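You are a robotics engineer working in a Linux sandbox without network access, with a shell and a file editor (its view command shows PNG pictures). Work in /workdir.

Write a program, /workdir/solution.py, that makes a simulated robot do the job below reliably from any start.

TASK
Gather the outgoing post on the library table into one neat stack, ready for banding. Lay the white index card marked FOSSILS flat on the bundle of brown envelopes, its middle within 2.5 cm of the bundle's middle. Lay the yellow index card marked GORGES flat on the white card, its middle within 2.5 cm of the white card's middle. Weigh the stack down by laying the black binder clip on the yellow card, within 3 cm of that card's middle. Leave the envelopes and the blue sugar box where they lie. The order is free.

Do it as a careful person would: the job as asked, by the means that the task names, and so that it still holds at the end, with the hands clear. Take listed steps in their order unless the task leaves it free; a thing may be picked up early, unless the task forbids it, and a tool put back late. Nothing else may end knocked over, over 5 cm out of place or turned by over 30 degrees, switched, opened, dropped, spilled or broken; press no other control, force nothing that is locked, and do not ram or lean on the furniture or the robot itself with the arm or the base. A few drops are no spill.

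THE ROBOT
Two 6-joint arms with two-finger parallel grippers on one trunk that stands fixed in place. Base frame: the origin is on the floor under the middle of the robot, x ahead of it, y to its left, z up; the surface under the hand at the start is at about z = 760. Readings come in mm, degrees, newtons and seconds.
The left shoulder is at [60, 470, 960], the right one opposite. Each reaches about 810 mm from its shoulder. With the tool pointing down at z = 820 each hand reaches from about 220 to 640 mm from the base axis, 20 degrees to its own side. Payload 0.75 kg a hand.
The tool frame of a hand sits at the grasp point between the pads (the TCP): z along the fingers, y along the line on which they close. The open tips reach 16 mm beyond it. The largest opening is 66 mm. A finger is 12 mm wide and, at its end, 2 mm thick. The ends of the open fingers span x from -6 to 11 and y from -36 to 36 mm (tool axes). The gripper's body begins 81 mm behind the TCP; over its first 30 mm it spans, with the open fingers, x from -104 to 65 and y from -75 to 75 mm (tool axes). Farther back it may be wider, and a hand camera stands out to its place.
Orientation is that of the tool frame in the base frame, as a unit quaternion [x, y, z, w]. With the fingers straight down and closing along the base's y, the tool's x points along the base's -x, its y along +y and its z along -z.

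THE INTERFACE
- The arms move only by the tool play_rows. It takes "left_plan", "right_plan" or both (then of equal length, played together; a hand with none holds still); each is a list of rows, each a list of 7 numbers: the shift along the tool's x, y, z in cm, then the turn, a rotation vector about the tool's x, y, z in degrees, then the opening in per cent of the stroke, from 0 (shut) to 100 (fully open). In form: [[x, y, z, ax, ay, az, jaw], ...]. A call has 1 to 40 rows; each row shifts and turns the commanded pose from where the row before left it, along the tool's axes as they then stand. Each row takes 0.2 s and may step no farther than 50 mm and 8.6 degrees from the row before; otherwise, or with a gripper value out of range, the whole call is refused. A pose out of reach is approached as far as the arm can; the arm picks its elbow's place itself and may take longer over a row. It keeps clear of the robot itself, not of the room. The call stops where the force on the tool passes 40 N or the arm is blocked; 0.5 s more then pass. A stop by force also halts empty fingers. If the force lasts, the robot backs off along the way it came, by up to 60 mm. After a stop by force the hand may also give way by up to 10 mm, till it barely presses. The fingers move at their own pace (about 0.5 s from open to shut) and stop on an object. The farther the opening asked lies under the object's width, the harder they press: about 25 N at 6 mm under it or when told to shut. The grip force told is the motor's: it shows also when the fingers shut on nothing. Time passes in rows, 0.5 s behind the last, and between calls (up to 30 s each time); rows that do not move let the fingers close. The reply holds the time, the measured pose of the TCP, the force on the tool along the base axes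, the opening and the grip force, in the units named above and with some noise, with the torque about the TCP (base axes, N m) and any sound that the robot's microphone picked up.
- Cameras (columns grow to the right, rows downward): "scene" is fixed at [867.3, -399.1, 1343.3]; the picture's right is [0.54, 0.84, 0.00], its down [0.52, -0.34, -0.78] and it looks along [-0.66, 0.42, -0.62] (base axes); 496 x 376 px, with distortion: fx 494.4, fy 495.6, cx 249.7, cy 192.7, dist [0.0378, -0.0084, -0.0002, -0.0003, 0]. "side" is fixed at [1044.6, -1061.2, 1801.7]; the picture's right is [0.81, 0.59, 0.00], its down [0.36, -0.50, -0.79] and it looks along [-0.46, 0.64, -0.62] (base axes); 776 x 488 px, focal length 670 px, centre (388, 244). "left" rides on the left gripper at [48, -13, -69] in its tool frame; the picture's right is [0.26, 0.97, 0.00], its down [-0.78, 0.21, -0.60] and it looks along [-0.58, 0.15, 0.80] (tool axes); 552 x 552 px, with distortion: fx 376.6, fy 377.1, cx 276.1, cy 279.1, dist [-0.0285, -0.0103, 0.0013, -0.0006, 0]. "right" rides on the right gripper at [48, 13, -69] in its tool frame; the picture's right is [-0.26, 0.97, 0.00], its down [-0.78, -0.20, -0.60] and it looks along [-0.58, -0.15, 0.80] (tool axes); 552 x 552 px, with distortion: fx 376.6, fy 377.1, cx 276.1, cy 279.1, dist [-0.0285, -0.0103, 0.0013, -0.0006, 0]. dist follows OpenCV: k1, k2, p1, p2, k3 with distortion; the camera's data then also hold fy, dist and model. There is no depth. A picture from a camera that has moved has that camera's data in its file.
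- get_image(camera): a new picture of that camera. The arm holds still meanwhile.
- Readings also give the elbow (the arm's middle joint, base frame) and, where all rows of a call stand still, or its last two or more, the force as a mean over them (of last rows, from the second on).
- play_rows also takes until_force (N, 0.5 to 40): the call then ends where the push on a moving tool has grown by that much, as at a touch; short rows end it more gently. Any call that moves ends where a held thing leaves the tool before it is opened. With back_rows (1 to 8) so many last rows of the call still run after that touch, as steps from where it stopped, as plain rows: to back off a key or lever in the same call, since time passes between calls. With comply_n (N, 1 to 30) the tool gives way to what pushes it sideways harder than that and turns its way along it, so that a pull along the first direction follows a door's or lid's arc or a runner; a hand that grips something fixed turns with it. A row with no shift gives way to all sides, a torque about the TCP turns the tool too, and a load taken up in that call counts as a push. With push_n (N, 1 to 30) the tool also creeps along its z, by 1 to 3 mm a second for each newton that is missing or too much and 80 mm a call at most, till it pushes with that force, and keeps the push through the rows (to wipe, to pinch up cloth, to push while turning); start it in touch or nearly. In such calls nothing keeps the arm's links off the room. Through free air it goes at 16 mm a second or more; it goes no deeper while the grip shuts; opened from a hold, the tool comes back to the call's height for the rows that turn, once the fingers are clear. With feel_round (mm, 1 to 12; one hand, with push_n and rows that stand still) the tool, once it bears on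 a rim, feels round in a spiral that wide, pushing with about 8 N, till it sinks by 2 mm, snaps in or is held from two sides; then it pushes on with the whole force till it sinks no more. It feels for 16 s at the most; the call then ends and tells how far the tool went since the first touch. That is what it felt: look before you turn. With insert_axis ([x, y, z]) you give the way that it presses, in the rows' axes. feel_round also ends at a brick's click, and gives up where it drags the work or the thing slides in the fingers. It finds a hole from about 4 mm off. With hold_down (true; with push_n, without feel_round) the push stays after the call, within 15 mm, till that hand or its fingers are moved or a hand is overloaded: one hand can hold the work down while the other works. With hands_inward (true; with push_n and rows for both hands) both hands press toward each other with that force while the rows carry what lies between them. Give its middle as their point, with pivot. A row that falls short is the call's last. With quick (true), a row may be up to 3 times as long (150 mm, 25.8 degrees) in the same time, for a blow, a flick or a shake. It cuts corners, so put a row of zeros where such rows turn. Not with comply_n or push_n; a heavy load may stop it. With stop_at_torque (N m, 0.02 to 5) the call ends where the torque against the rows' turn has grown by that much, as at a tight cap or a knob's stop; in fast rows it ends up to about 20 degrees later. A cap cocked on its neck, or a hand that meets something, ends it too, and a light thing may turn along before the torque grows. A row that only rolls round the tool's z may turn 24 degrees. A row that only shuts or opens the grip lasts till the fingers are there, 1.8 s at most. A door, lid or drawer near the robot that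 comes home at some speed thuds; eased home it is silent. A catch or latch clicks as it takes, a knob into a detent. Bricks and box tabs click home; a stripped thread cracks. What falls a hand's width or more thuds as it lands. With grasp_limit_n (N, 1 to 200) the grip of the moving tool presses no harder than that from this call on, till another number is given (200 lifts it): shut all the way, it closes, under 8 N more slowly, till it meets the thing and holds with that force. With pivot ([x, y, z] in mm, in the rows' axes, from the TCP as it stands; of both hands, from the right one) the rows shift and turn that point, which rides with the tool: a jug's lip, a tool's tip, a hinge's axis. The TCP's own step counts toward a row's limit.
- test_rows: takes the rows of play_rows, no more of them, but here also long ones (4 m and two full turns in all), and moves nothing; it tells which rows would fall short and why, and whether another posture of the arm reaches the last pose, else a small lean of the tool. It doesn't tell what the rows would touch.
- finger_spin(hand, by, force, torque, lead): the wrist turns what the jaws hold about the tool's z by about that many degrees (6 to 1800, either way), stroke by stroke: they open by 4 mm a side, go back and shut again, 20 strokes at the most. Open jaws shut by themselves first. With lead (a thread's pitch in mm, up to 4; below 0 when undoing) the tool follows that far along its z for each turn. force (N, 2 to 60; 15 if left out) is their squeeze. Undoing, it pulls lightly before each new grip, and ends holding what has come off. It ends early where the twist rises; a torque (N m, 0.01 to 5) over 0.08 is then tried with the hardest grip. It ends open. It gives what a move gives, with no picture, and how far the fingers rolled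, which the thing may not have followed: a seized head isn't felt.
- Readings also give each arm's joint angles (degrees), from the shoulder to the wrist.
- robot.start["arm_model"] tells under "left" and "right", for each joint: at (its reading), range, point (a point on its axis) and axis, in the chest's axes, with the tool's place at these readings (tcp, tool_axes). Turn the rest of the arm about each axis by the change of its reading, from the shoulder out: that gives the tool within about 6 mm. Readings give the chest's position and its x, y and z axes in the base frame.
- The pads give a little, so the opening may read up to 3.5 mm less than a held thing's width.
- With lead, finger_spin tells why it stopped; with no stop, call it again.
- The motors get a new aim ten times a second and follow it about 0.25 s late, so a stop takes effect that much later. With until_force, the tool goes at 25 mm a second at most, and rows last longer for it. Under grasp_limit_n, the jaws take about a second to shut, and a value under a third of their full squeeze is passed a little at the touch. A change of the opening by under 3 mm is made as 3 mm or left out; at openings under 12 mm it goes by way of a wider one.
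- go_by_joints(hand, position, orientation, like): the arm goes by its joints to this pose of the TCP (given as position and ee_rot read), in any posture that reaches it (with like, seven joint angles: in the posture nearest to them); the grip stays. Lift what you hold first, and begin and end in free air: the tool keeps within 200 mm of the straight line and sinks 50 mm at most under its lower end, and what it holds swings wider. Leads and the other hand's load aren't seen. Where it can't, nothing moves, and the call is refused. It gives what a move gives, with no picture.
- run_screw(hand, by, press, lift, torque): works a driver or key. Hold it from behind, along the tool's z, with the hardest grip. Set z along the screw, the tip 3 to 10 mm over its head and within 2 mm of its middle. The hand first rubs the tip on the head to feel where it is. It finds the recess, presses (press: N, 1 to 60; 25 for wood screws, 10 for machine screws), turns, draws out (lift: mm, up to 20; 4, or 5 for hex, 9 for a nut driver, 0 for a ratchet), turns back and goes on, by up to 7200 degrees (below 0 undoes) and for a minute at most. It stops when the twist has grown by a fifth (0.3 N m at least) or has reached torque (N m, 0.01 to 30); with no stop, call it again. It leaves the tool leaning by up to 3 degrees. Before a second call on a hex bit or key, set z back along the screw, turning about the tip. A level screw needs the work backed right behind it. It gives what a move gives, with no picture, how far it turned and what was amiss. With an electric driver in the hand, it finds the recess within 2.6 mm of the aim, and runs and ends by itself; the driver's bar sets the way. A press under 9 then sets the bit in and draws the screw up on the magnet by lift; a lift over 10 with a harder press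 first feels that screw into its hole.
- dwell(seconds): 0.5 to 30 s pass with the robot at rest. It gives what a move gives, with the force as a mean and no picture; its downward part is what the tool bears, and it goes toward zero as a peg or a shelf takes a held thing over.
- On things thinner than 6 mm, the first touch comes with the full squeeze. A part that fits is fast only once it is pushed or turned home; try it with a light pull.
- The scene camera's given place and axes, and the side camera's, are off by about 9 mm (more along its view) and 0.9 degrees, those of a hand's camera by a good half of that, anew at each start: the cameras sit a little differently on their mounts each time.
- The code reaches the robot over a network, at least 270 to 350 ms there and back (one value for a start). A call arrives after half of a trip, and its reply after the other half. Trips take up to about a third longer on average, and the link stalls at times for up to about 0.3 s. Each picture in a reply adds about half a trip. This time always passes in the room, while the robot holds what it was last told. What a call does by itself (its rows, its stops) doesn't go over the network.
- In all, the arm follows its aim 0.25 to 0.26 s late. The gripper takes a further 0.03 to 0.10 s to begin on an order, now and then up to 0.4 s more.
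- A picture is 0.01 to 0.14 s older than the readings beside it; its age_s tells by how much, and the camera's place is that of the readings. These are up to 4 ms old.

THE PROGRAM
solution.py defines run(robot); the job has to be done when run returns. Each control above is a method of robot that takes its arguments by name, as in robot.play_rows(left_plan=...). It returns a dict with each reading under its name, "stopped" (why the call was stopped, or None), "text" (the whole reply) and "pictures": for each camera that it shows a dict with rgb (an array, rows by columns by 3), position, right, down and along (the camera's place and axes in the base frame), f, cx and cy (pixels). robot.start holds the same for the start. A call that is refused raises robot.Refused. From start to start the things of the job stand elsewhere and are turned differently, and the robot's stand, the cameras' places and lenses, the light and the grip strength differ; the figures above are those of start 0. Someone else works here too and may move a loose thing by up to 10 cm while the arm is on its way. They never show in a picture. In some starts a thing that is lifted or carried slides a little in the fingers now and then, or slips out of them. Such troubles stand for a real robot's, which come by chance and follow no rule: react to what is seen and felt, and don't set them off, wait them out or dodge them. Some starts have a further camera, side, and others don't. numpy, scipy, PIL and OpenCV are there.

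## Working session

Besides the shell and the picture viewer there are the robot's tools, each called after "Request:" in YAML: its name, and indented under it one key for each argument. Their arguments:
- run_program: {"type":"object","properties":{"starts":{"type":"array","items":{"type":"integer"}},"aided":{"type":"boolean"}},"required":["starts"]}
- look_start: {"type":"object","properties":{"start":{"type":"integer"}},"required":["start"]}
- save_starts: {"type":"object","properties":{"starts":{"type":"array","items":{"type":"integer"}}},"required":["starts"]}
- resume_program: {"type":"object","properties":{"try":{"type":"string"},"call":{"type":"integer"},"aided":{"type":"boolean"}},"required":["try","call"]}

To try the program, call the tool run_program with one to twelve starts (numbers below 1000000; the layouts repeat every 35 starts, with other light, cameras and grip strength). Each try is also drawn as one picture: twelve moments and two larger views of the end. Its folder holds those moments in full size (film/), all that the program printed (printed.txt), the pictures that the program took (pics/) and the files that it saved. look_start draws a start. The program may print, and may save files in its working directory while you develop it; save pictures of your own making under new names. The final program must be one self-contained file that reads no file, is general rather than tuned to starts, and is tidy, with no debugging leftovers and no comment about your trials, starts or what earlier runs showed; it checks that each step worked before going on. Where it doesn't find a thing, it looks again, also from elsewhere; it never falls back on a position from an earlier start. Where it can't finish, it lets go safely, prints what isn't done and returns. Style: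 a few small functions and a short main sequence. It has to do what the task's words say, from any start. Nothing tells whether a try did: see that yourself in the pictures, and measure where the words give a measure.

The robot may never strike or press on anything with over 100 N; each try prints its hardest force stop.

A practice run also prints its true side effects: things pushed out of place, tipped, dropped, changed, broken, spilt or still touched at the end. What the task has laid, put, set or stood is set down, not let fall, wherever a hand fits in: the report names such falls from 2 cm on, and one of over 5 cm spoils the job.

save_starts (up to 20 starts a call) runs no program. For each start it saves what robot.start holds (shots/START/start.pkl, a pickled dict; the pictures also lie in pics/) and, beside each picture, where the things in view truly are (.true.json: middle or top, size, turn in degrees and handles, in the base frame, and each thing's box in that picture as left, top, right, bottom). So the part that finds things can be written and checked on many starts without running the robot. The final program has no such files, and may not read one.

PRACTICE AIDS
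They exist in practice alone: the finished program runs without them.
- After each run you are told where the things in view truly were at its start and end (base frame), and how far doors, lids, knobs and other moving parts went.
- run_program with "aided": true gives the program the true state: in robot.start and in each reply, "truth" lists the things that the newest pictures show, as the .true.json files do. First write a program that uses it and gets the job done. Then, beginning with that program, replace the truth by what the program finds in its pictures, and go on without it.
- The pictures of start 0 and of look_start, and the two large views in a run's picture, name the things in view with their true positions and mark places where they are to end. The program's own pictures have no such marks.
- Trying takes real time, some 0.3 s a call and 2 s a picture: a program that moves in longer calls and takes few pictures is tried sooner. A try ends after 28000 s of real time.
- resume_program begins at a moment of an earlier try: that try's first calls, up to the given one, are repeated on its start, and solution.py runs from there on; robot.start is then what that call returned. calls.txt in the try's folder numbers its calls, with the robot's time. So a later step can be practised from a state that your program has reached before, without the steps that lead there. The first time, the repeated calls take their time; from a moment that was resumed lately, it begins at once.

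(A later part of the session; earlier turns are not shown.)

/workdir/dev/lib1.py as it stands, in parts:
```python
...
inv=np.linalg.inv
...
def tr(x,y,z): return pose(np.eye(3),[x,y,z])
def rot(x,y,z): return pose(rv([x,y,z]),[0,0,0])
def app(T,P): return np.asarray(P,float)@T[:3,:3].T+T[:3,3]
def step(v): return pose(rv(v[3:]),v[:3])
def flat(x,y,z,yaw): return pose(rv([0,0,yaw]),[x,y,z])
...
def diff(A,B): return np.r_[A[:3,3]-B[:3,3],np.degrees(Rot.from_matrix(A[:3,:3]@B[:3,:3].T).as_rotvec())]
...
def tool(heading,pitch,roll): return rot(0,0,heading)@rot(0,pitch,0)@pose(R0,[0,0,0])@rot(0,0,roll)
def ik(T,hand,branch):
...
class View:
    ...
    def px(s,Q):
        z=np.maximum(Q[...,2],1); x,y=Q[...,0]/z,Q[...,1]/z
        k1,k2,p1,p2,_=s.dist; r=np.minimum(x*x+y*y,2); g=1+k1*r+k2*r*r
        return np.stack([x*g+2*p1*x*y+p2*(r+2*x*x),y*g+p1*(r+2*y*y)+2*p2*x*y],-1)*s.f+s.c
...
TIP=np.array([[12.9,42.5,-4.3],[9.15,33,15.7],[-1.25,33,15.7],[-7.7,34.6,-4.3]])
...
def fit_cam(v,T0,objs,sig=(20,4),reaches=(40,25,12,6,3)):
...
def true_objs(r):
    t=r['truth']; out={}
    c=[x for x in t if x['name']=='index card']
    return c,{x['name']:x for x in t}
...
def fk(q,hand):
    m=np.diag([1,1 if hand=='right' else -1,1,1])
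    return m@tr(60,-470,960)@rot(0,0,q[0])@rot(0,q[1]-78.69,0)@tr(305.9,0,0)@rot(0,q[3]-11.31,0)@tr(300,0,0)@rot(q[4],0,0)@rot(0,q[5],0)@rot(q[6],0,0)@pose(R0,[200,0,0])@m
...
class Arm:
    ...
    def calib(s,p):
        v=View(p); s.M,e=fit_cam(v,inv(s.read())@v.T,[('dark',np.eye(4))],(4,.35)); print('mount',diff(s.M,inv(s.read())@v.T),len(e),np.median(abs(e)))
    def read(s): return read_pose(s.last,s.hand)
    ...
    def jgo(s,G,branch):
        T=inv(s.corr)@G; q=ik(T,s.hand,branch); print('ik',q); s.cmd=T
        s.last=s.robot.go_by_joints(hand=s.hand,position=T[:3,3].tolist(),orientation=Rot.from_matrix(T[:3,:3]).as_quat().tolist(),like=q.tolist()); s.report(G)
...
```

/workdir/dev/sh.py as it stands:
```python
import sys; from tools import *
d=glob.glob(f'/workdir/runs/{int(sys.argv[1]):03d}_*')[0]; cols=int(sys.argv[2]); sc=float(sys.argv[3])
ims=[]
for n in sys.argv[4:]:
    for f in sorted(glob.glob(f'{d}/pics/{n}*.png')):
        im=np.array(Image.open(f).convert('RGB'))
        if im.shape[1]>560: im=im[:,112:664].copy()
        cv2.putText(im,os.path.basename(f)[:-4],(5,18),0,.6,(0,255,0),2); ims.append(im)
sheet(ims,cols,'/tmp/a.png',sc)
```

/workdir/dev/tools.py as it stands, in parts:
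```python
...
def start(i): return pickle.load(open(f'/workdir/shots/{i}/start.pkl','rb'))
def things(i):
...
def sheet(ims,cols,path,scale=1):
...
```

View /tmp/a.png

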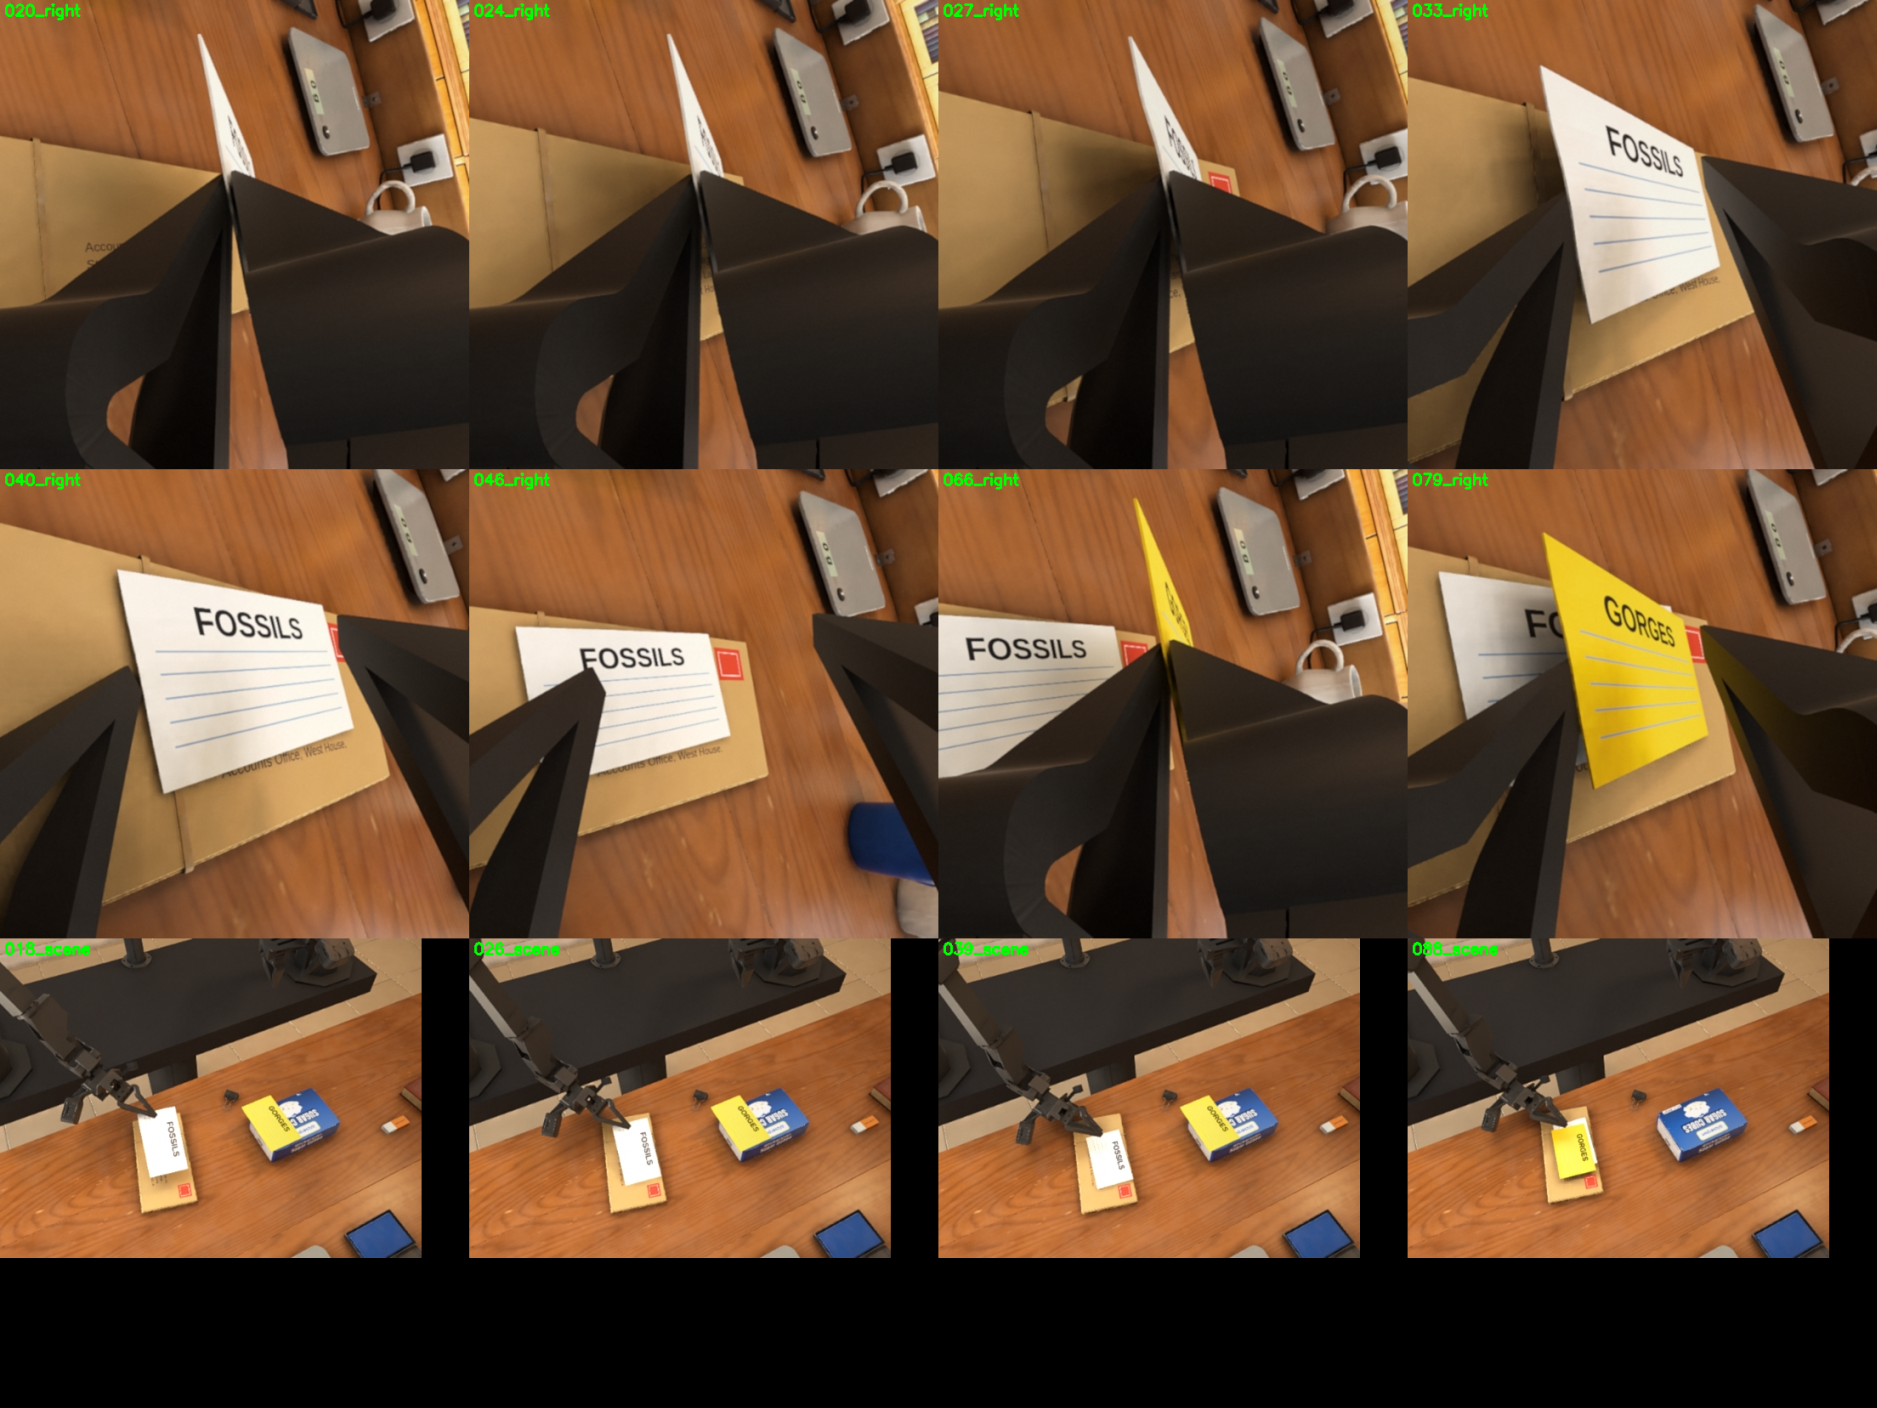

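```bash
cd /workdir/dev; cat > e5.py <<'E'
def run(robot):
    a=Arm(robot,'right'); a.calib(robot.start['pictures']['right']); log=[]
    t=robot.start['truth']; f=lambda x,z:flat(*x['centre'][:2],z,x['yaw'])
    Y,W=[f(x,815.5) for x in sorted([x for x in t if x['name']=='index card'],key=lambda x:x['centre'][1])]
    B=[f(x,774) for x in t if x['name']=='bundle of envelopes'][0]
    O=[('white',W),('yellow',Y),('bundle',B)]; b=tr(*B[:3,3])
    P=[(b@tr(0,0,190)@tool(h,90,0)@tr(-30,0,0),1) for h in(0,70,130,-50,0)]
    P+=[(b@tr(0,0,120)@tool(40,60,0)@tr(-30,0,0),1)]
    for h,br in[(20,-1),(-20,-1),(-60,-1),(-20,-1),(45,-1),(75,1),(40,1),(100,1)]:
        P+=[(b@tr(0,0,120)@rot(0,0,h-40)@rot(0,33,0)@tool(40,0,90)@tr(-20,0,-90),br)]
    for C in(Y,W):
        for psi in(25,50): P+=[(C@tr(-63,0,z)@rot(0,22,0)@tool(psi,0,90)@tr(0,0,-50),-1) for z in(70,25)]
    P+=[(W@tr(-150,-120,110)@tool(60,60,0),1)]
    for G,br in P:
        q=ik(G,'right',br)
        if q is None or abs(q[4])>172 or abs(q[6])>172 or q[5]<-100: continue
        try: a.jgo(G,br)
        except robot.Refused as e: print(e); continue
        log.append((a.read(),a.cmd,a.last['right_joint angles'],robot.get_image(camera='right')['pictures']['right']))
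    pickle.dump((O,a.M,log),open('log.pkl','wb'))
E
cat lib1.py e5.py > ../solution.py
```

```text
(no output)
```

Request:
run_program:
  starts: [1,4,14]
  aided: true

```text
start 1: the program ran to its end; ended at 59 s after 44 calls; force stops 0; side effects: none; picture: runs/007_start1/film.png
truly, at the start (base frame, mm): index card middle [470.0, 155.0, 815.0], turned 0.0 degrees; bundle of envelopes middle [422.0, -175.0, 767.0], turned -14.0 degrees; index card middle [470.0, 65.0, 815.0], turned 0.0 degrees; binder clip middle [346.0, 29.0, 768.0], turned -139.0 degrees; sugar box middle [483.0, 120.0, 787.0], turned -90.0 degrees; eraser middle [580.0, 340.0, 766.0], turned -90.0 degrees
truly, at the end (base frame, mm): index card middle [470.0, 155.0, 815.0], turned 0.0 degrees; bundle of envelopes middle [422.0, -175.0, 767.0], turned -14.0 degrees; index card middle [470.0, 65.0, 815.0], turned 0.0 degrees; binder clip middle [346.0, 29.0, 768.0], turned -139.0 degrees; sugar box middle [483.0, 120.0, 787.0], turned -90.0 degrees; eraser middle [580.0, 340.0, 766.0], turned -90.0 degrees
truly, parts that move: kitchen scale tare button slides from 0 (shut) to 2 (open) mm: -0 at the start, -0 to -0 on the way, -0 at the end; kettle switch turns from 0 (shut) to 14 (open) degrees: 0 at the start, 0 to 0 on the way, 0 at the end
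4.8 -38.7 137.4]
t=26.2  pos=[ 380.2 -250.9  914.6] err=[-1.3  1.1 -9.9 -0.3  1.3  0.1] lag=[1.7 0. ] F=[11.4, 5.8, -9.9] gap=66.0 q=[ 21   1   0 148 -44 -39 137] 
ik [  5.   15.3   0.  123.4  83.6  62.1 -21.2]
t=30.2  pos=[ 425.6 -261.3  922.9] err=[ 0.2  0.6 -1.6 -0.5  0.   0.3] lag=[ 0.2 -0.3] F=[2.3, 2.7, 6.2] gap=66.0 q=[  5  16   0 123  83  62 -21] 
ik [ 26.6  -2.1   0.  150.  150.5  35.7 -50.6]
t=33.0  pos=[ 375.6 -249.   915.3] err=[ 0.6 -0.8 -9.2 -0.3  1.2  0. ] lag=[ 1.7 -0.2] F=[11.7, 3.6, -10.9] gap=66.0 q=[ 26   0   0 150 150  36 -50] 
ik [  5.4  31.6   0.   94.4  64.5  83.  -13.8]
t=36.2  pos=[ 458.5 -251.7  920. ] err=[-3.3  0.6 -4.5 -0.1  0.6  0. ] lag=[0.2 0.8] F=[-16.8, 0.3, 2.0] gap=66.0 q=[  6  32   0  95  65  83 -14] 
ik [ 72.3  35.9   0.   95.2  75.3 -44.   48.9]
t=40.2  pos=[364.6  40.2 894.4] err=[-0.4 -3.7 -8.1 -0.9  0.7  0.2] lag=[0.2 0.8] F=[-2.0, -12.1, 4.4] gap=66.0 q=[ 72  36   0  96  75 -43  49] 
ik [ 72.3  41.8   0.   94.8  69.9 -45.7  56.4]
t=41.9  pos=[364.1  38.7 849.3] err=[-0.9 -5.2 -8.2 -0.8  1.   0. ] lag=[0.1 1. ] F=[-3.9, -13.6, 7.1] gap=66.0 q=[ 72  42   0  96  70 -45  56] 
ik [ 60.   32.3   0.  109.5  12.4 -38.4  99.3]
t=44.6  pos=[375.4  24.9 872.3] err=[ -1.8  -1.8 -25.2  -2.    1.2  -0.1] lag=[ 2.6 -0.2] F=[5.5, 12.9, -12.1] gap=66.0 q=[ 60  35   0 109  13 -38  99] 
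ik [ 60.   39.3   0.  108.5  11.1 -44.2 101.1]
t=46.2  pos=[373.9  23.3 845.3] err=[-3.3 -3.4 -7.2 -1.1  0.6  0.1] lag=[0.1 0.8] F=[-6.7, -8.7, 7.3] gap=66.0 q=[ 60  40   0 109  11 -44 101] 
ik [ 75.2  50.3   0.   66.4  91.9 -44.8  28.1]
t=49.4  pos=[366.  130.  891.9] err=[  1.   -3.9 -10.6  -0.8   0.5  -0.1] lag=[0.4 0.9] F=[-5.1, -21.0, 4.5] gap=66.0 q=[ 75  51   0  67  92 -44  29] 
ik [ 75.2  55.3   0.   66.   87.3 -44.9  34.6]
t=51.0  pos=[364.7 129.6 846.8] err=[ -0.3  -4.3 -10.7  -1.    0.9  -0.1] lag=[0.3 0.8] F=[-4.4, -20.0, 6.5] gap=66.0 q=[ 75  56   0  67  88 -44  35] 
ik [ 65.5  42.7   0.   87.5  27.7 -28.8  85.8]
t=53.6  pos=[375.1 113.7 864.7] err=[ -2.1  -3.  -32.8  -2.2   1.4  -0.1] lag=[ 2.9 -0.1] F=[5.7, 15.9, -11.7] gap=66.0 q=[ 66  46   0  87  28 -29  86] 
ik [ 65.5  48.6   0.   86.5  24.2 -33.1  89.9]
t=55.3  pos=[373.8 113.4 841.7] err=[ -3.4  -3.3 -10.8  -1.4   0.8   0.2] lag=[0.3 0.7] F=[-7.3, -14.0, 8.4] gap=66.0 q=[ 66  49   0  87  24 -33  90] 
ik [63.3 26.3  0.  83.9 -2.6 39.9  4.9]
t=58.2  pos=[316.9  32.1 895.9] err=[ -3.1  -2.9 -29.6  -2.4   1.5   0. ] lag=[2.7 0.6] F=[2.8, 8.2, -6.2] gap=66.0 q=[63 29  0 84 -2 39  5]

start 4: the program ran to its end; ended at 58 s after 44 calls; force stops 0; side effects: none; picture: runs/007_start4/film.png
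truly, at the start (base frame, mm): index card middle [470.0, 119.0, 815.0], turned 0.0 degrees; bundle of envelopes middle [349.0, -183.0, 767.0], turned 135.0 degrees; index card middle [470.0, 29.0, 815.0], turned 0.0 degrees; binder clip middle [369.0, 40.0, 768.0], turned 59.0 degrees; sugar box middle [483.0, 84.0, 787.0], turned -90.0 degrees; eraser middle [580.0, 304.0, 766.0], turned -90.0 degrees; mug middle [640.0, -210.0, 807.0], turned -70.0 degrees; teaspoon middle [540.0, -320.0, 767.0], turned -85.0 degrees; kitchen scale tare button middle [744.0, 85.0, 779.0], slid to -0.0 (shut 0.0, open 2.0)
truly, at the end (base frame, mm): index card middle [470.0, 119.0, 815.0], turned 0.0 degrees; bundle of envelopes middle [349.0, -183.0, 767.0], turned 135.0 degrees; index card middle [470.0, 29.0, 815.0], turned 0.0 degrees; binder clip middle [369.0, 40.0, 768.0], turned 59.0 degrees; sugar box middle [483.0, 84.0, 787.0], turned -90.0 degrees; eraser middle [580.0, 304.0, 766.0], turned -90.0 degrees; mug middle [640.0, -210.0, 807.0], turned -70.0 degrees; kitchen scale tare button middle [744.0, 85.0, 779.0], slid to -0.0 (shut 0.0, open 2.0); teaspoon middle [540.0, -320.0, 767.0], turned -85.0 degrees
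truly, parts that move: kitchen scale tare button slides from 0 (shut) to 2 (open) mm: -0 at the start, -0 to -0 on the way, -0 at the end; kettle switch turns from 0 (shut) to 14 (open) degrees: 0 at the start, 0 to 0 on the way, 0 at the end
0.  161.3 -33.3 -37.8 130.7]
t=25.1  pos=[ 308.1 -259.1  919.1] err=[-0.4  0.9 -5.4 -0.3  0.8  0.2] lag=[ 1.3 -0.1] F=[9.4, 5.6, -9.9] gap=66.1 q=[ 28 -10   0 161 -34 -38 131] 
ik [  4.6   5.5   0.  139.2  86.5  61.8 -28. ]
t=29.4  pos=[ 348.2 -270.2  920.4] err=[-4.2 -0.3 -4.1 -0.5  0.7 -0.1] lag=[-0.   0.8] F=[-10.3, 1.0, 3.4] gap=66.1 q=[  5   6   0 140  86  61 -28] 
ik [ 36.9 -13.5   0.  162.7 167.1  35.  -60.1]
t=32.5  pos=[ 302.6 -256.5  918.5] err=[ 0.6 -0.3 -6.  -0.6  0.8 -0.2] lag=[ 1.4 -0.1] F=[11.0, 4.2, -10.3] gap=66.1 q=[ 37 -12   0 162 168  35 -60] 
ik [  5.2  21.    0.  113.5  65.6  79.5 -21.8]
t=35.9  pos=[ 385.3 -260.5  920.3] err=[-3.5 -0.2 -4.2 -0.2  0.6 -0.1] lag=[0.1 0.8] F=[-12.5, 0.2, 2.4] gap=66.1 q=[  5  21   0 114  66  79 -22] 
ik [ 70.8  31.3   0.  104.4  69.4 -44.4  55.7]
t=39.8  pos=[365.4   7.3 898.4] err=[ 0.4 -0.6 -4.1 -0.5  0.7  0.3] lag=[0.2 0.1] F=[1.5, 1.1, 5.3] gap=66.1 q=[ 70  32   0 104  69 -44  55] 
ik [ 70.8  37.6   0.  104.1  64.  -46.8  63.4]
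t=41.4  pos=[364.6   3.6 850.6] err=[-0.4 -4.3 -6.9 -0.9  0.9 -0.4] lag=[0.2 0.4] F=[-2.1, -9.3, 5.4] gap=66.1 q=[ 71  38   0 104  65 -46  63] 
ik [ 57.2  28.8   0.  117.    7.4 -42.1 102.9]
t=43.9  pos=[374.8 -10.7 875.8] err=[ -2.4  -1.4 -21.7  -1.7   1.1   0.1] lag=[ 2.3 -0.1] F=[4.8, 10.1, -11.1] gap=66.1 q=[ 57  31   0 117   8 -42 103] 
ik [ 57.2  36.3   0.  115.9   6.6 -48.4 104. ]
t=45.5  pos=[374.  -13.2 845.6] err=[-3.2 -3.9 -6.9 -1.1  0.7  0.1] lag=[0.1 0.8] F=[-6.4, -7.6, 7.4] gap=66.1 q=[ 57  36   0 117   7 -48 104] 
ik [ 74.2  43.9   0.   79.3  84.8 -44.1  37.3]
t=48.5  pos=[366.   93.1 893.6] err=[ 1.  -4.8 -8.9 -0.6  0.3 -0.5] lag=[0.4 0.8] F=[-5.2, -16.8, 3.6] gap=66.1 q=[ 74  44   0  80  85 -44  38] 
ik [ 74.2  49.2   0.   78.9  79.8 -44.8  44.3]
t=50.0  pos=[364.3  93.1 847. ] err=[ -0.7  -4.8 -10.5  -1.2   0.8  -0.1] lag=[0.3 0.8] F=[-3.5, -15.0, 5.2] gap=66.1 q=[ 74  50   0  80  80 -44  44] 
ik [ 63.5  38.2   0.   97.   20.8 -32.7  92.3]
t=52.6  pos=[374.6  78.5 868.7] err=[ -2.6  -2.2 -28.8  -2.2   1.   -0.1] lag=[ 2.7 -0.1] F=[5.7, 14.4, -10.0] gap=66.1 q=[ 64  41   0  97  21 -33  92] 
ik [ 63.5  44.5   0.   95.9  18.3 -37.7  95.3]
t=54.2  pos=[374.3  76.9 842.8] err=[-2.9 -3.8 -9.7 -1.2  0.6 -0. ] lag=[0.4 0.8] F=[-7.1, -10.5, 8.0] gap=66.1 q=[ 64  45   0  97  18 -37  95] 
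ik [61.2 20.6  0.  93.2 -1.  36.2  1.9]
t=57.1  pos=[316.2  -4.  899.8] err=[ -3.8  -3.  -25.7  -2.2   1.5  -0.3] lag=[2.4 0.7] F=[-0.6, 1.6, -8.8] gap=66.1 q=[61 23  0 94 -1 36  2]

start 14: the program ran to its end; ended at 63 s after 44 calls; force stops 0; side effects: none; picture: runs/007_start14/film.png
truly, at the start (base frame, mm): index card middle [470.0, 8.0, 815.0], turned 0.0 degrees; bundle of envelopes middle [473.0, -213.0, 767.0], turned 5.0 degrees; index card middle [470.0, -82.0, 815.0], turned 0.0 degrees; binder clip middle [373.0, -45.0, 768.0], turned -26.0 degrees; sugar box middle [483.0, -27.0, 787.0], turned -90.0 degrees; eraser middle [580.0, 193.0, 766.0], turned -90.0 degrees; mug middle [640.0, -460.0, 807.0], turned -70.0 degrees; kitchen scale tare button middle [744.0, -165.0, 779.0], slid to -0.0 (shut 0.0, open 2.0)
truly, at the end (base frame, mm): index card middle [471.0, 11.0, 815.0], turned -3.0 degrees; bundle of envelopes middle [473.0, -213.0, 767.0], turned 5.0 degrees; index card middle [462.0, -72.0, 816.0], turned -15.0 degrees; binder clip middle [373.0, -45.0, 768.0], turned -26.0 degrees; sugar box middle [482.0, -25.0, 787.0], turned -91.0 degrees; eraser middle [580.0, 193.0, 766.0], turned -90.0 degrees
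truly, parts that move: kitchen scale tare button slides from 0 (shut) to 2 (open) mm: -0 at the start, -0 to -0 on the way, -0 at the end; kettle switch turns from 0 (shut) to 14 (open) degrees: 0 at the start, 0 to 0 on the way, 0 at the end; kettle lid turns from 0 (shut) to 82 (open) degrees: -0 at the start, -0 to -0 on the way, -0 at the end
[ 431.6 -289.4  914.2] err=[ -0.9   0.6 -10.3  -0.2   1.5   0.3] lag=[ 1.6 -0.2] F=[11.2, 1.6, -8.0] gap=65.9 q=[  9   7   0 140 -62 -43 147] 
ik [ -1.3  22.1   0.  111.7  77.   67.2 -16.6]
t=33.2  pos=[ 473.  -299.7  918.8] err=[-3.4  0.2 -5.7 -0.6  1.1 -0. ] lag=[0.2 0.6] F=[-6.9, 1.3, 3.2] gap=65.9 q=[ -1  22   0 112  77  67 -16] 
ik [ 13.1   3.    0.  142.9 130.1  38.9 -39.2]
t=35.9  pos=[ 425.9 -286.7  913.8] err=[ -0.1  -0.5 -10.7  -0.5   1.4   0.1] lag=[ 1.7 -0.2] F=[11.3, 1.0, -9.1] gap=65.9 q=[ 13   5   0 143 130  39 -39] 
ik [ 0.5 39.6  0.  79.3 61.6 89.9 -9.4]
t=38.9  pos=[ 510.3 -289.   918.4] err=[-2.5  1.3 -6.1  0.   0.7 -0.1] lag=[0.3 0.8] F=[-17.5, 0.8, 2.2] gap=65.9 q=[  1  40   0  80  62  90 -10] 
ik [ 64.1  18.9   0.  128.9  51.7 -46.8  73.3]
t=43.1  pos=[ 364.8 -105.1  885.7] err=[ -0.2  -2.  -16.8  -2.    1.3  -0.2] lag=[ 2.  -0.3] F=[5.8, 9.8, -8.6] gap=65.9 q=[ 64  21   0 128  52 -46  73] 
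ik [ 64.1  27.3   0.  128.5  46.5 -52.   81.3]
t=45.0  pos=[ 364.7 -105.7  854.5] err=[-0.3 -2.6 -3.  -0.6  0.8 -0.4] lag=[-0.1  0.1] F=[1.2, -1.4, 5.2] gap=65.9 q=[ 64  27   0 128  47 -51  81] 
ik [ 44.8  20.1   0.  136.4  -8.9 -52.9 110.9]
t=47.7  pos=[ 375.1 -120.8  881.9] err=[ -2.1  -0.5 -15.6  -1.5   1.3  -0.1] lag=[ 1.9 -0.1] F=[6.3, 8.0, -10.9] gap=65.9 q=[ 45  22   0 136  -8 -53 110] 
ik [ 44.8  29.8   0.  135.2  -8.1 -61.2 109.4]
t=49.7  pos=[ 373.  -122.2  847.6] err=[-4.2 -1.9 -4.9 -0.8  1.   0.1] lag=[-0.   0.6] F=[-6.3, -5.0, 8.0] gap=65.9 q=[ 45  30   0 136  -8 -60 110] 
ik [ 69.8  28.8   0.  109.5  66.  -44.7  59.4]
t=52.8  pos=[364.9 -18.8 890.6] err=[ -0.1  -5.7 -11.9  -1.    0.3  -0.3] lag=[0.9 0.9] F=[-3.3, -10.1, 0.6] gap=65.9 q=[ 70  30   0 110  65 -45  60] 
ik [ 69.8  35.4   0.  109.1  60.6 -47.6  67.2]
t=54.6  pos=[364.  -18.1 849.7] err=[-1.  -5.  -7.8 -1.   0.7 -0.1] lag=[0.3 0.7] F=[-3.8, -10.8, 6.4] gap=65.9 q=[ 70  36   0 110  61 -47  67] 
ik [ 55.4  26.9   0.  121.1   4.5 -44.2 104.7]
t=57.5  pos=[374.9 -31.3 877.6] err=[ -2.3  -1.  -19.9  -1.6   1.4   0. ] lag=[ 2.2 -0.1] F=[4.9, 9.2, -10.4] gap=65.9 q=[ 56  29   0 121   5 -44 105] 
ik [ 55.4  34.8   0.  120.    4.  -50.9 105.4]
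t=59.2  pos=[373.7 -33.4 845.5] err=[-3.5 -3.1 -7.  -1.2  0.9  0.1] lag=[0.1 0.7] F=[-6.1, -7.3, 7.0] gap=65.9 q=[ 55  35   0 121   4 -50 106] 
ik [ 52.3   5.1   0.  116.    7.9  29.4 -13.6]
t=62.4  pos=[ 315.7 -115.9  906.6] err=[ -4.3  -3.9 -18.9  -2.1   1.4  -0.2] lag=[1.8 0.8] F=[-1.2, -0.5, -8.5] gap=65.9 q=[ 52   7   0 117   7  29 -13]
```

```bash
cd /workdir/dev; cat > t7.py <<'E'
from tools import *; from lib1 import *
D={}
for s in(1,4,14):
    O,M,L=pickle.load(open(f'../runs/007_start{s}/log.pkl','rb')); D[s]=[]
    for H,cmd,q,p in L[:21 if s==14 else 22]:
        v=View(p); T,e=fit_cam(v,H@M,O,(10,4),(50,35,25,12,6,3))
        if (abs(e)<1.5).sum()>55: D[s].append((H,T@inv(M),np.array(q),(abs(e)<1.5).sum(),cmd))
pickle.dump(D,open('err.pkl','wb'))
E
python3 t7.py; cat > t8.py <<'E'
from tools import *; from lib1 import *
D=pickle.load(open('err.pkl','rb'))
for s,L in D.items():
    def model(x,H,q):
        q=ik(H,'right',np.sign(q[5])); return fk(q+np.insert(x[:6],2,0),'right')@step(x[6:12])
    def res(x): return np.r_[np.concatenate([diff(T,model(x,H,q))/[1,1,1,.3,.3,.3] for H,T,q,n,_ in L]),x[:6]/2,x[6:9]/10,x[9:12]/3]
    x=least_squares(res,np.zeros(12),loss='soft_l1').x; print(s,x)
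    for H,T,q,n,_ in L: print(n,q.round().astype(int),diff(T,H),'  res',diff(T,model(x,H,q)))
E
python3 t8.py
```

```text
1 [ 1.4  0.4  0.1 -2.2 -2.4 -0.6  0.   0.9 -2.  -0.4 -0.9 -1.4]
229 [ 41  29   0  69   0  84 -29] [-0.1 10.1  0.7 -0.7 -2.8  3.3]   res [-1.9  0.8  2.7 -1.3 -0.1 -0.5]
83 [ 43  26   0  76   0  81 -87] [ 2.1  8.9 -0.2 -0.3 -1.8  3.7]   res [ 0.   0.7  1.8 -0.4  0.1 -0.2]
64 [ 21   1   0 148 -44 -39 137] [-13.9  16.2   4.7  -1.3  -3.5   3.9]   res [-1.8  3.4  1.2 -0.8 -0.7 -0.3]
127 [  5  16   0 123  83  62 -21] [-5.8  3.  -9.8 -3.9 -2.4  1.8]   res [-0.5  0.4  1.3 -0.4 -0.   0.2]
60 [ 26   0   0 150 150  36 -50] [ -9.    4.3 -10.6  -4.2  -0.4   3. ]   res [ 2.5  0.2 -0.6  0.4 -0.   0.3]
214 [  6  32   0  95  65  83 -14] [-6.9  3.7 -7.8 -3.3 -3.1  1.1]   res [-4.5 -0.8  3.9 -1.  -0.1  0.1]
180 [ 72  36   0  96  75 -43  49] [-10.6   4.4   5.   -2.8  -4.5   1. ]   res [-0.1 -0.2 -0.6 -0.1 -0.1 -0. ]
173 [ 72  42   0  96  70 -45  56] [-11.1   5.4   5.4  -2.6  -4.5   1.3]   res [-0.1 -0.1 -0.6 -0.2 -0.1 -0.1]
178 [ 60  35   0 109  13 -38  99] [-16.   10.    4.9  -0.4  -4.5   2.4]   res [-0.3  0.8 -0.1 -0.  -0.3 -0.2]
175 [ 60  40   0 109  11 -44 101] [-15.9   9.5   4.1  -0.1  -4.2   2.7]   res [ 0.6  0.2 -1.   0.2 -0.1  0. ]
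181 [ 75  51   0  67  92 -44  29] [-11.4   1.1   3.1  -3.   -4.   -0.2]   res [ 0.3 -0.5 -0.5  0.1  0.1 -0.3]
171 [ 75  56   0  67  88 -44  35] [-11.5   1.1   3.3  -2.6  -4.2   0.2]   res [ 0.5 -1.  -0.8  0.3 -0.  -0.2]
169 [ 66  46   0  87  28 -29  86] [-15.4   7.3   4.6  -0.5  -4.8   1.8]   res [-0.1 -0.2 -0.1  0.  -0.1 -0. ]
160 [ 66  49   0  87  24 -33  90] [-15.5   7.6   4.9  -0.2  -4.7   1.9]   res [ 0.7 -0.1  0.1  0.2 -0.1 -0. ]
121 [63 29  0 84 -2 39  5] [-7.8 10.8  0.8  0.7 -3.8  3.5]   res [-0.4  0.9 -0.4 -0.5 -0.4 -1. ]
4 [-1.4 -0.2 -0.6  4.3  1.6 -0.3 -0.9 -1.6 -0.1  0.1  0.2 -0.6]
61 [42 18  0 88  0 77 42] [-4.4 -0.6  5.1  2.9  3.1 -1. ]   res [-0.7 -0.7 -0.2  0.3 -0.5  0.6]
241 [ 46  18   0  87   0  77 -23] [-1.2  1.3  5.9  2.1  4.2 -1.1]   res [ 1.5 -0.3  0.6 -0.1  0.7  0.4]
71 [ 49  14   0  93   0  76 -81] [-1.3  0.5  6.   2.3  4.5 -1.2]   res [ 2.8 -2.8  0.7  0.2  1.1  0.5]
57 [41 13  0 94  0 75 90] [-5.8  0.8  5.5  2.7  2.5 -1. ]   res [-0.4  0.2  0.1 -0.1 -1.   0.7]
61 [42 16  0 88  0 77 42] [-3.5 -0.2  5.5  2.7  3.2 -0.9]   res [ 0.2 -0.3  0.2  0.1 -0.3  0.6]
87 [ 46   7   0 119  -7  26  11] [ 6.3 -5.1  1.9  1.7  3.4 -2.3]   res [ 2.7 -0.4 -0.8  0.3  0.6  1. ]
58 [ 70  -8   0 158  62 -46  82] [11.  -9.7 -6.9  0.9  2.8 -4.1]   res [ 6.6  0.3 -0.3  0.2 -0.  -0.4]
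60 [ 85  16   0 123 114 -78  71] [-2.  -7.2 -8.2  1.2  4.1 -2.9]   res [-0.1 -0.6  2.8 -0.   0.1  0.2]
59 [ 85  16   0 123 114 -78  71] [-1.3 -8.  -7.9  1.5  4.1 -2.7]   res [ 0.5 -1.4  3.1  0.3  0.2  0.4]
203 [  5   6   0 140  86  61 -28] [20.2 -4.9 15.9  3.3 -0.5 -3.1]   res [ 3.9 -0.6  2.5 -0.3  0.8  0.4]
210 [  5  21   0 114  66  79 -22] [15.3  0.3 12.7  4.2 -0.3 -3. ]   res [ 1.5  1.9 -2.1 -0.   0.3 -0.1]
135 [ 70  32   0 104  69 -44  55] [ 9.9 -9.8 -5.2  0.8  3.7 -3.2]   res [ 0.1  0.2  0.9 -0.2  0.2 -0.3]
116 [ 71  38   0 104  65 -46  63] [  9.5 -10.2  -5.4   0.6   3.4  -3.4]   res [-1.1  1.1  0.7 -0.2  0.2  0. ]
146 [ 57  31   0 117   8 -42 103] [ 19.4 -12.9  -2.5   0.4   2.   -4.2]   res [ 0.5  0.1 -0.6  0.1  0.1  0.2]
137 [ 57  36   0 117   7 -48 104] [ 20.3 -13.2  -3.4   0.3   1.9  -4.3]   res [ 0.3  0.3 -1.4  0.3  0.2  0.4]
175 [ 74  44   0  80  85 -44  38] [ 9.8 -8.4 -6.3  1.3  4.1 -1.9]   res [-0.2 -1.  -0.2  0.1  0.3  0.1]
170 [ 74  50   0  80  80 -44  44] [10.2 -9.  -5.7  1.4  3.9 -2.4]   res [-0.3 -0.7  0.5  0.3  0.2 -0. ]
175 [ 64  41   0  97  21 -33  92] [ 17.7 -11.8  -2.4   0.7   2.8  -3.7]   res [-0.2 -0.6 -0.1  0.2  0.1  0. ]
177 [ 64  45   0  97  18 -37  95] [ 18.7 -12.   -3.    0.6   2.7  -4. ]   res [-0.4 -0.2 -0.6  0.2  0.2 -0. ]
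140 [61 23  0 94 -1 36  2] [ 3.9 -3.5  1.7  1.2  3.4 -2.5]   res [-0.7 -0.3 -2.3  0.3  0.   0. ]
14 [ 2.  -1.3  1.5 -5.  -0.6 -0.9 -4.5 -1.   5.6  0.2 -0.9 -2.5]
70 [30 33  0 61  0 87 30] [ 0.1 -2.2 -0.4 -2.8 -4.4  6.1]   res [-1.5  0.2  0.2  1.4 -0.7  0.3]
157 [ 34  33   0  61   0  87 -36] [-2.   5.1 -1.8 -4.1 -4.9  5.3]   res [-1.5  2.9 -0.8 -0.9 -1.5 -0.6]
158 [ 35  29   0  71   0  83 -94] [ 5.2  3.6 -1.5 -3.7 -1.9  5.9]   res [10.3  2.4  0.2 -0.9  0.6 -0.4]
68 [30 33  0 61  0 87 30] [-1.  -2.4 -0.2 -2.8 -4.6  6.2]   res [-2.6 -0.1  0.5  1.4 -0.9  0.4]
69 [ 30  21   0 100   9  33 -15] [-5.2 15.1 -4.5 -6.5 -5.9  5.1]   res [-1.2  7.2 -4.3 -2.1 -1.9 -2.5]
64 [ 35   1   0 147  17 -33 102] [-15.9  18.4   0.3  -4.8  -5.    7.1]   res [-4.7  3.8  1.3  0.5 -1.9  0.1]
65 [ 64  17   0 122  99 -64  66] [ 0.4 18.2 11.5 -5.3 -2.   5.7]   res [ 2.3  9.4  1.8 -0.2 -0.  -0.4]
64 [ 64  17   0 122 100 -64  66] [ 0.7 17.9 11.7 -5.4 -2.2  5.8]   res [ 2.5  9.2  2.  -0.3 -0.2 -0.3]
90 [  9   7   0 140 -62 -43 147] [-21.8  25.2  -6.8  -5.8  -4.5   5.8]   res [-2.9  8.1  1.3 -0.9 -1.6 -1.5]
136 [ -1  22   0 112  77  67 -16] [-21.2  13.5 -10.3  -5.8  -4.8   4.8]   res [-3.1  1.2  3.6 -0.9 -1.5 -1.2]
78 [ 13   5   0 143 130  39 -39] [-19.2  22.2 -11.   -6.9  -3.9   5.3]   res [-2.   7.8 -0.9 -1.  -1.5 -1.5]
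212 [  1  40   0  80  62  90 -10] [-12.1  10.4 -13.6  -4.8  -3.9   4.9]   res [ 2.7 -0.6  0.6 -0.8 -0.3 -0.1]
106 [ 64  21   0 128  52 -46  73] [-10.   10.7   6.6  -3.9  -3.7   8.6]   res [ 2.6 -2.8  0.5  0.3  0.6  2.1]
114 [ 64  27   0 128  47 -51  81] [-11.6  15.    4.1  -3.7  -3.6   9. ]   res [ 2.1 -0.1 -1.7  0.3  0.3  2.2]
114 [ 45  22   0 136  -8 -53 110] [-17.1  12.6  -2.1  -3.   -4.3   8.4]   res [ 5.4 -3.2 -2.4  0.2 -0.   1.5]
130 [ 45  30   0 136  -8 -60 110] [-21.1  16.6  -0.1  -3.3  -3.8   6.9]   res [ 2.2 -0.3 -1.6 -0.5 -0.  -0.1]
110 [ 70  30   0 110  65 -45  60] [-15.1   4.2   9.5  -3.2  -4.1   9.4]   res [-1.8 -8.2  0.5  1.   0.9  3.5]
115 [ 70  36   0 110  61 -47  67] [-13.7   7.8   5.   -3.3  -4.7   9.3]   res [ 0.4 -6.1 -3.7  0.7 -0.   3.1]
94 [ 56  29   0 121   5 -44 105] [-20.    8.   -0.2  -3.6  -5.    9.8]   res [ 2.6 -6.7 -2.3 -0.3  0.1  3.3]
101 [ 55  35   0 121   4 -50 106] [-20.4   7.8  -0.5  -3.1  -4.5  10. ]   res [ 3.  -8.  -3.1 -0.   0.2  3.3]
```

```bash
cd /workdir/dev
cat > t9.py <<'E'
from tools import *; from lib1 import *
from vis0 import true_objs
ims=[]
def crop(v,Tc,c):
    C=flat(*c['centre'][:2],760,c['yaw']); X=inv(Tc)@C; u=v.px(app(X,[0,0,8]))
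    if not(35<u[0]<517 and 30<u[1]<520) or X[2,3]>330: return
    k=X[2,3]/60; A=np.array([[k,0,160-k*u[0]],[0,k,160-k*u[1]]])
    im=cv2.warpAffine((255*(v.p['rgb']/255.)**.6).astype(np.uint8),A,(320,320),flags=cv2.INTER_CUBIC)
    for p,col in[([30,0,0],(255,0,0)),([0,40,0],(0,255,0)),([0,0,0],(0,0,255))]:
        cv2.circle(im,tuple((v.px(app(X,p))*k+A[:,2]).astype(int).tolist()),3,col,-1)
    ims.append(im)
for s in(1,4):
    O,M,L=pickle.load(open(f'../runs/007_start{s}/log.pkl','rb'))
    for H,cmd,q,p in L:
        v=View(p); T,e=fit_cam(v,H@M,O,(10,4),(50,35,25,12,6,3)); crop(v,T,things(s)['clip'])
for i in[3,4,5,8,13,18,21]:
    v=View(start(i)['pictures']['right']); T,e=fit_cam(v,v.T,[(n,T) for n,T,_ in true_objs(things(i))]); crop(v,T,things(i)['clip'])
sheet(ims[:24],6,'/tmp/a.png')
E
python3 t9.py
```

```text
(no output)
```

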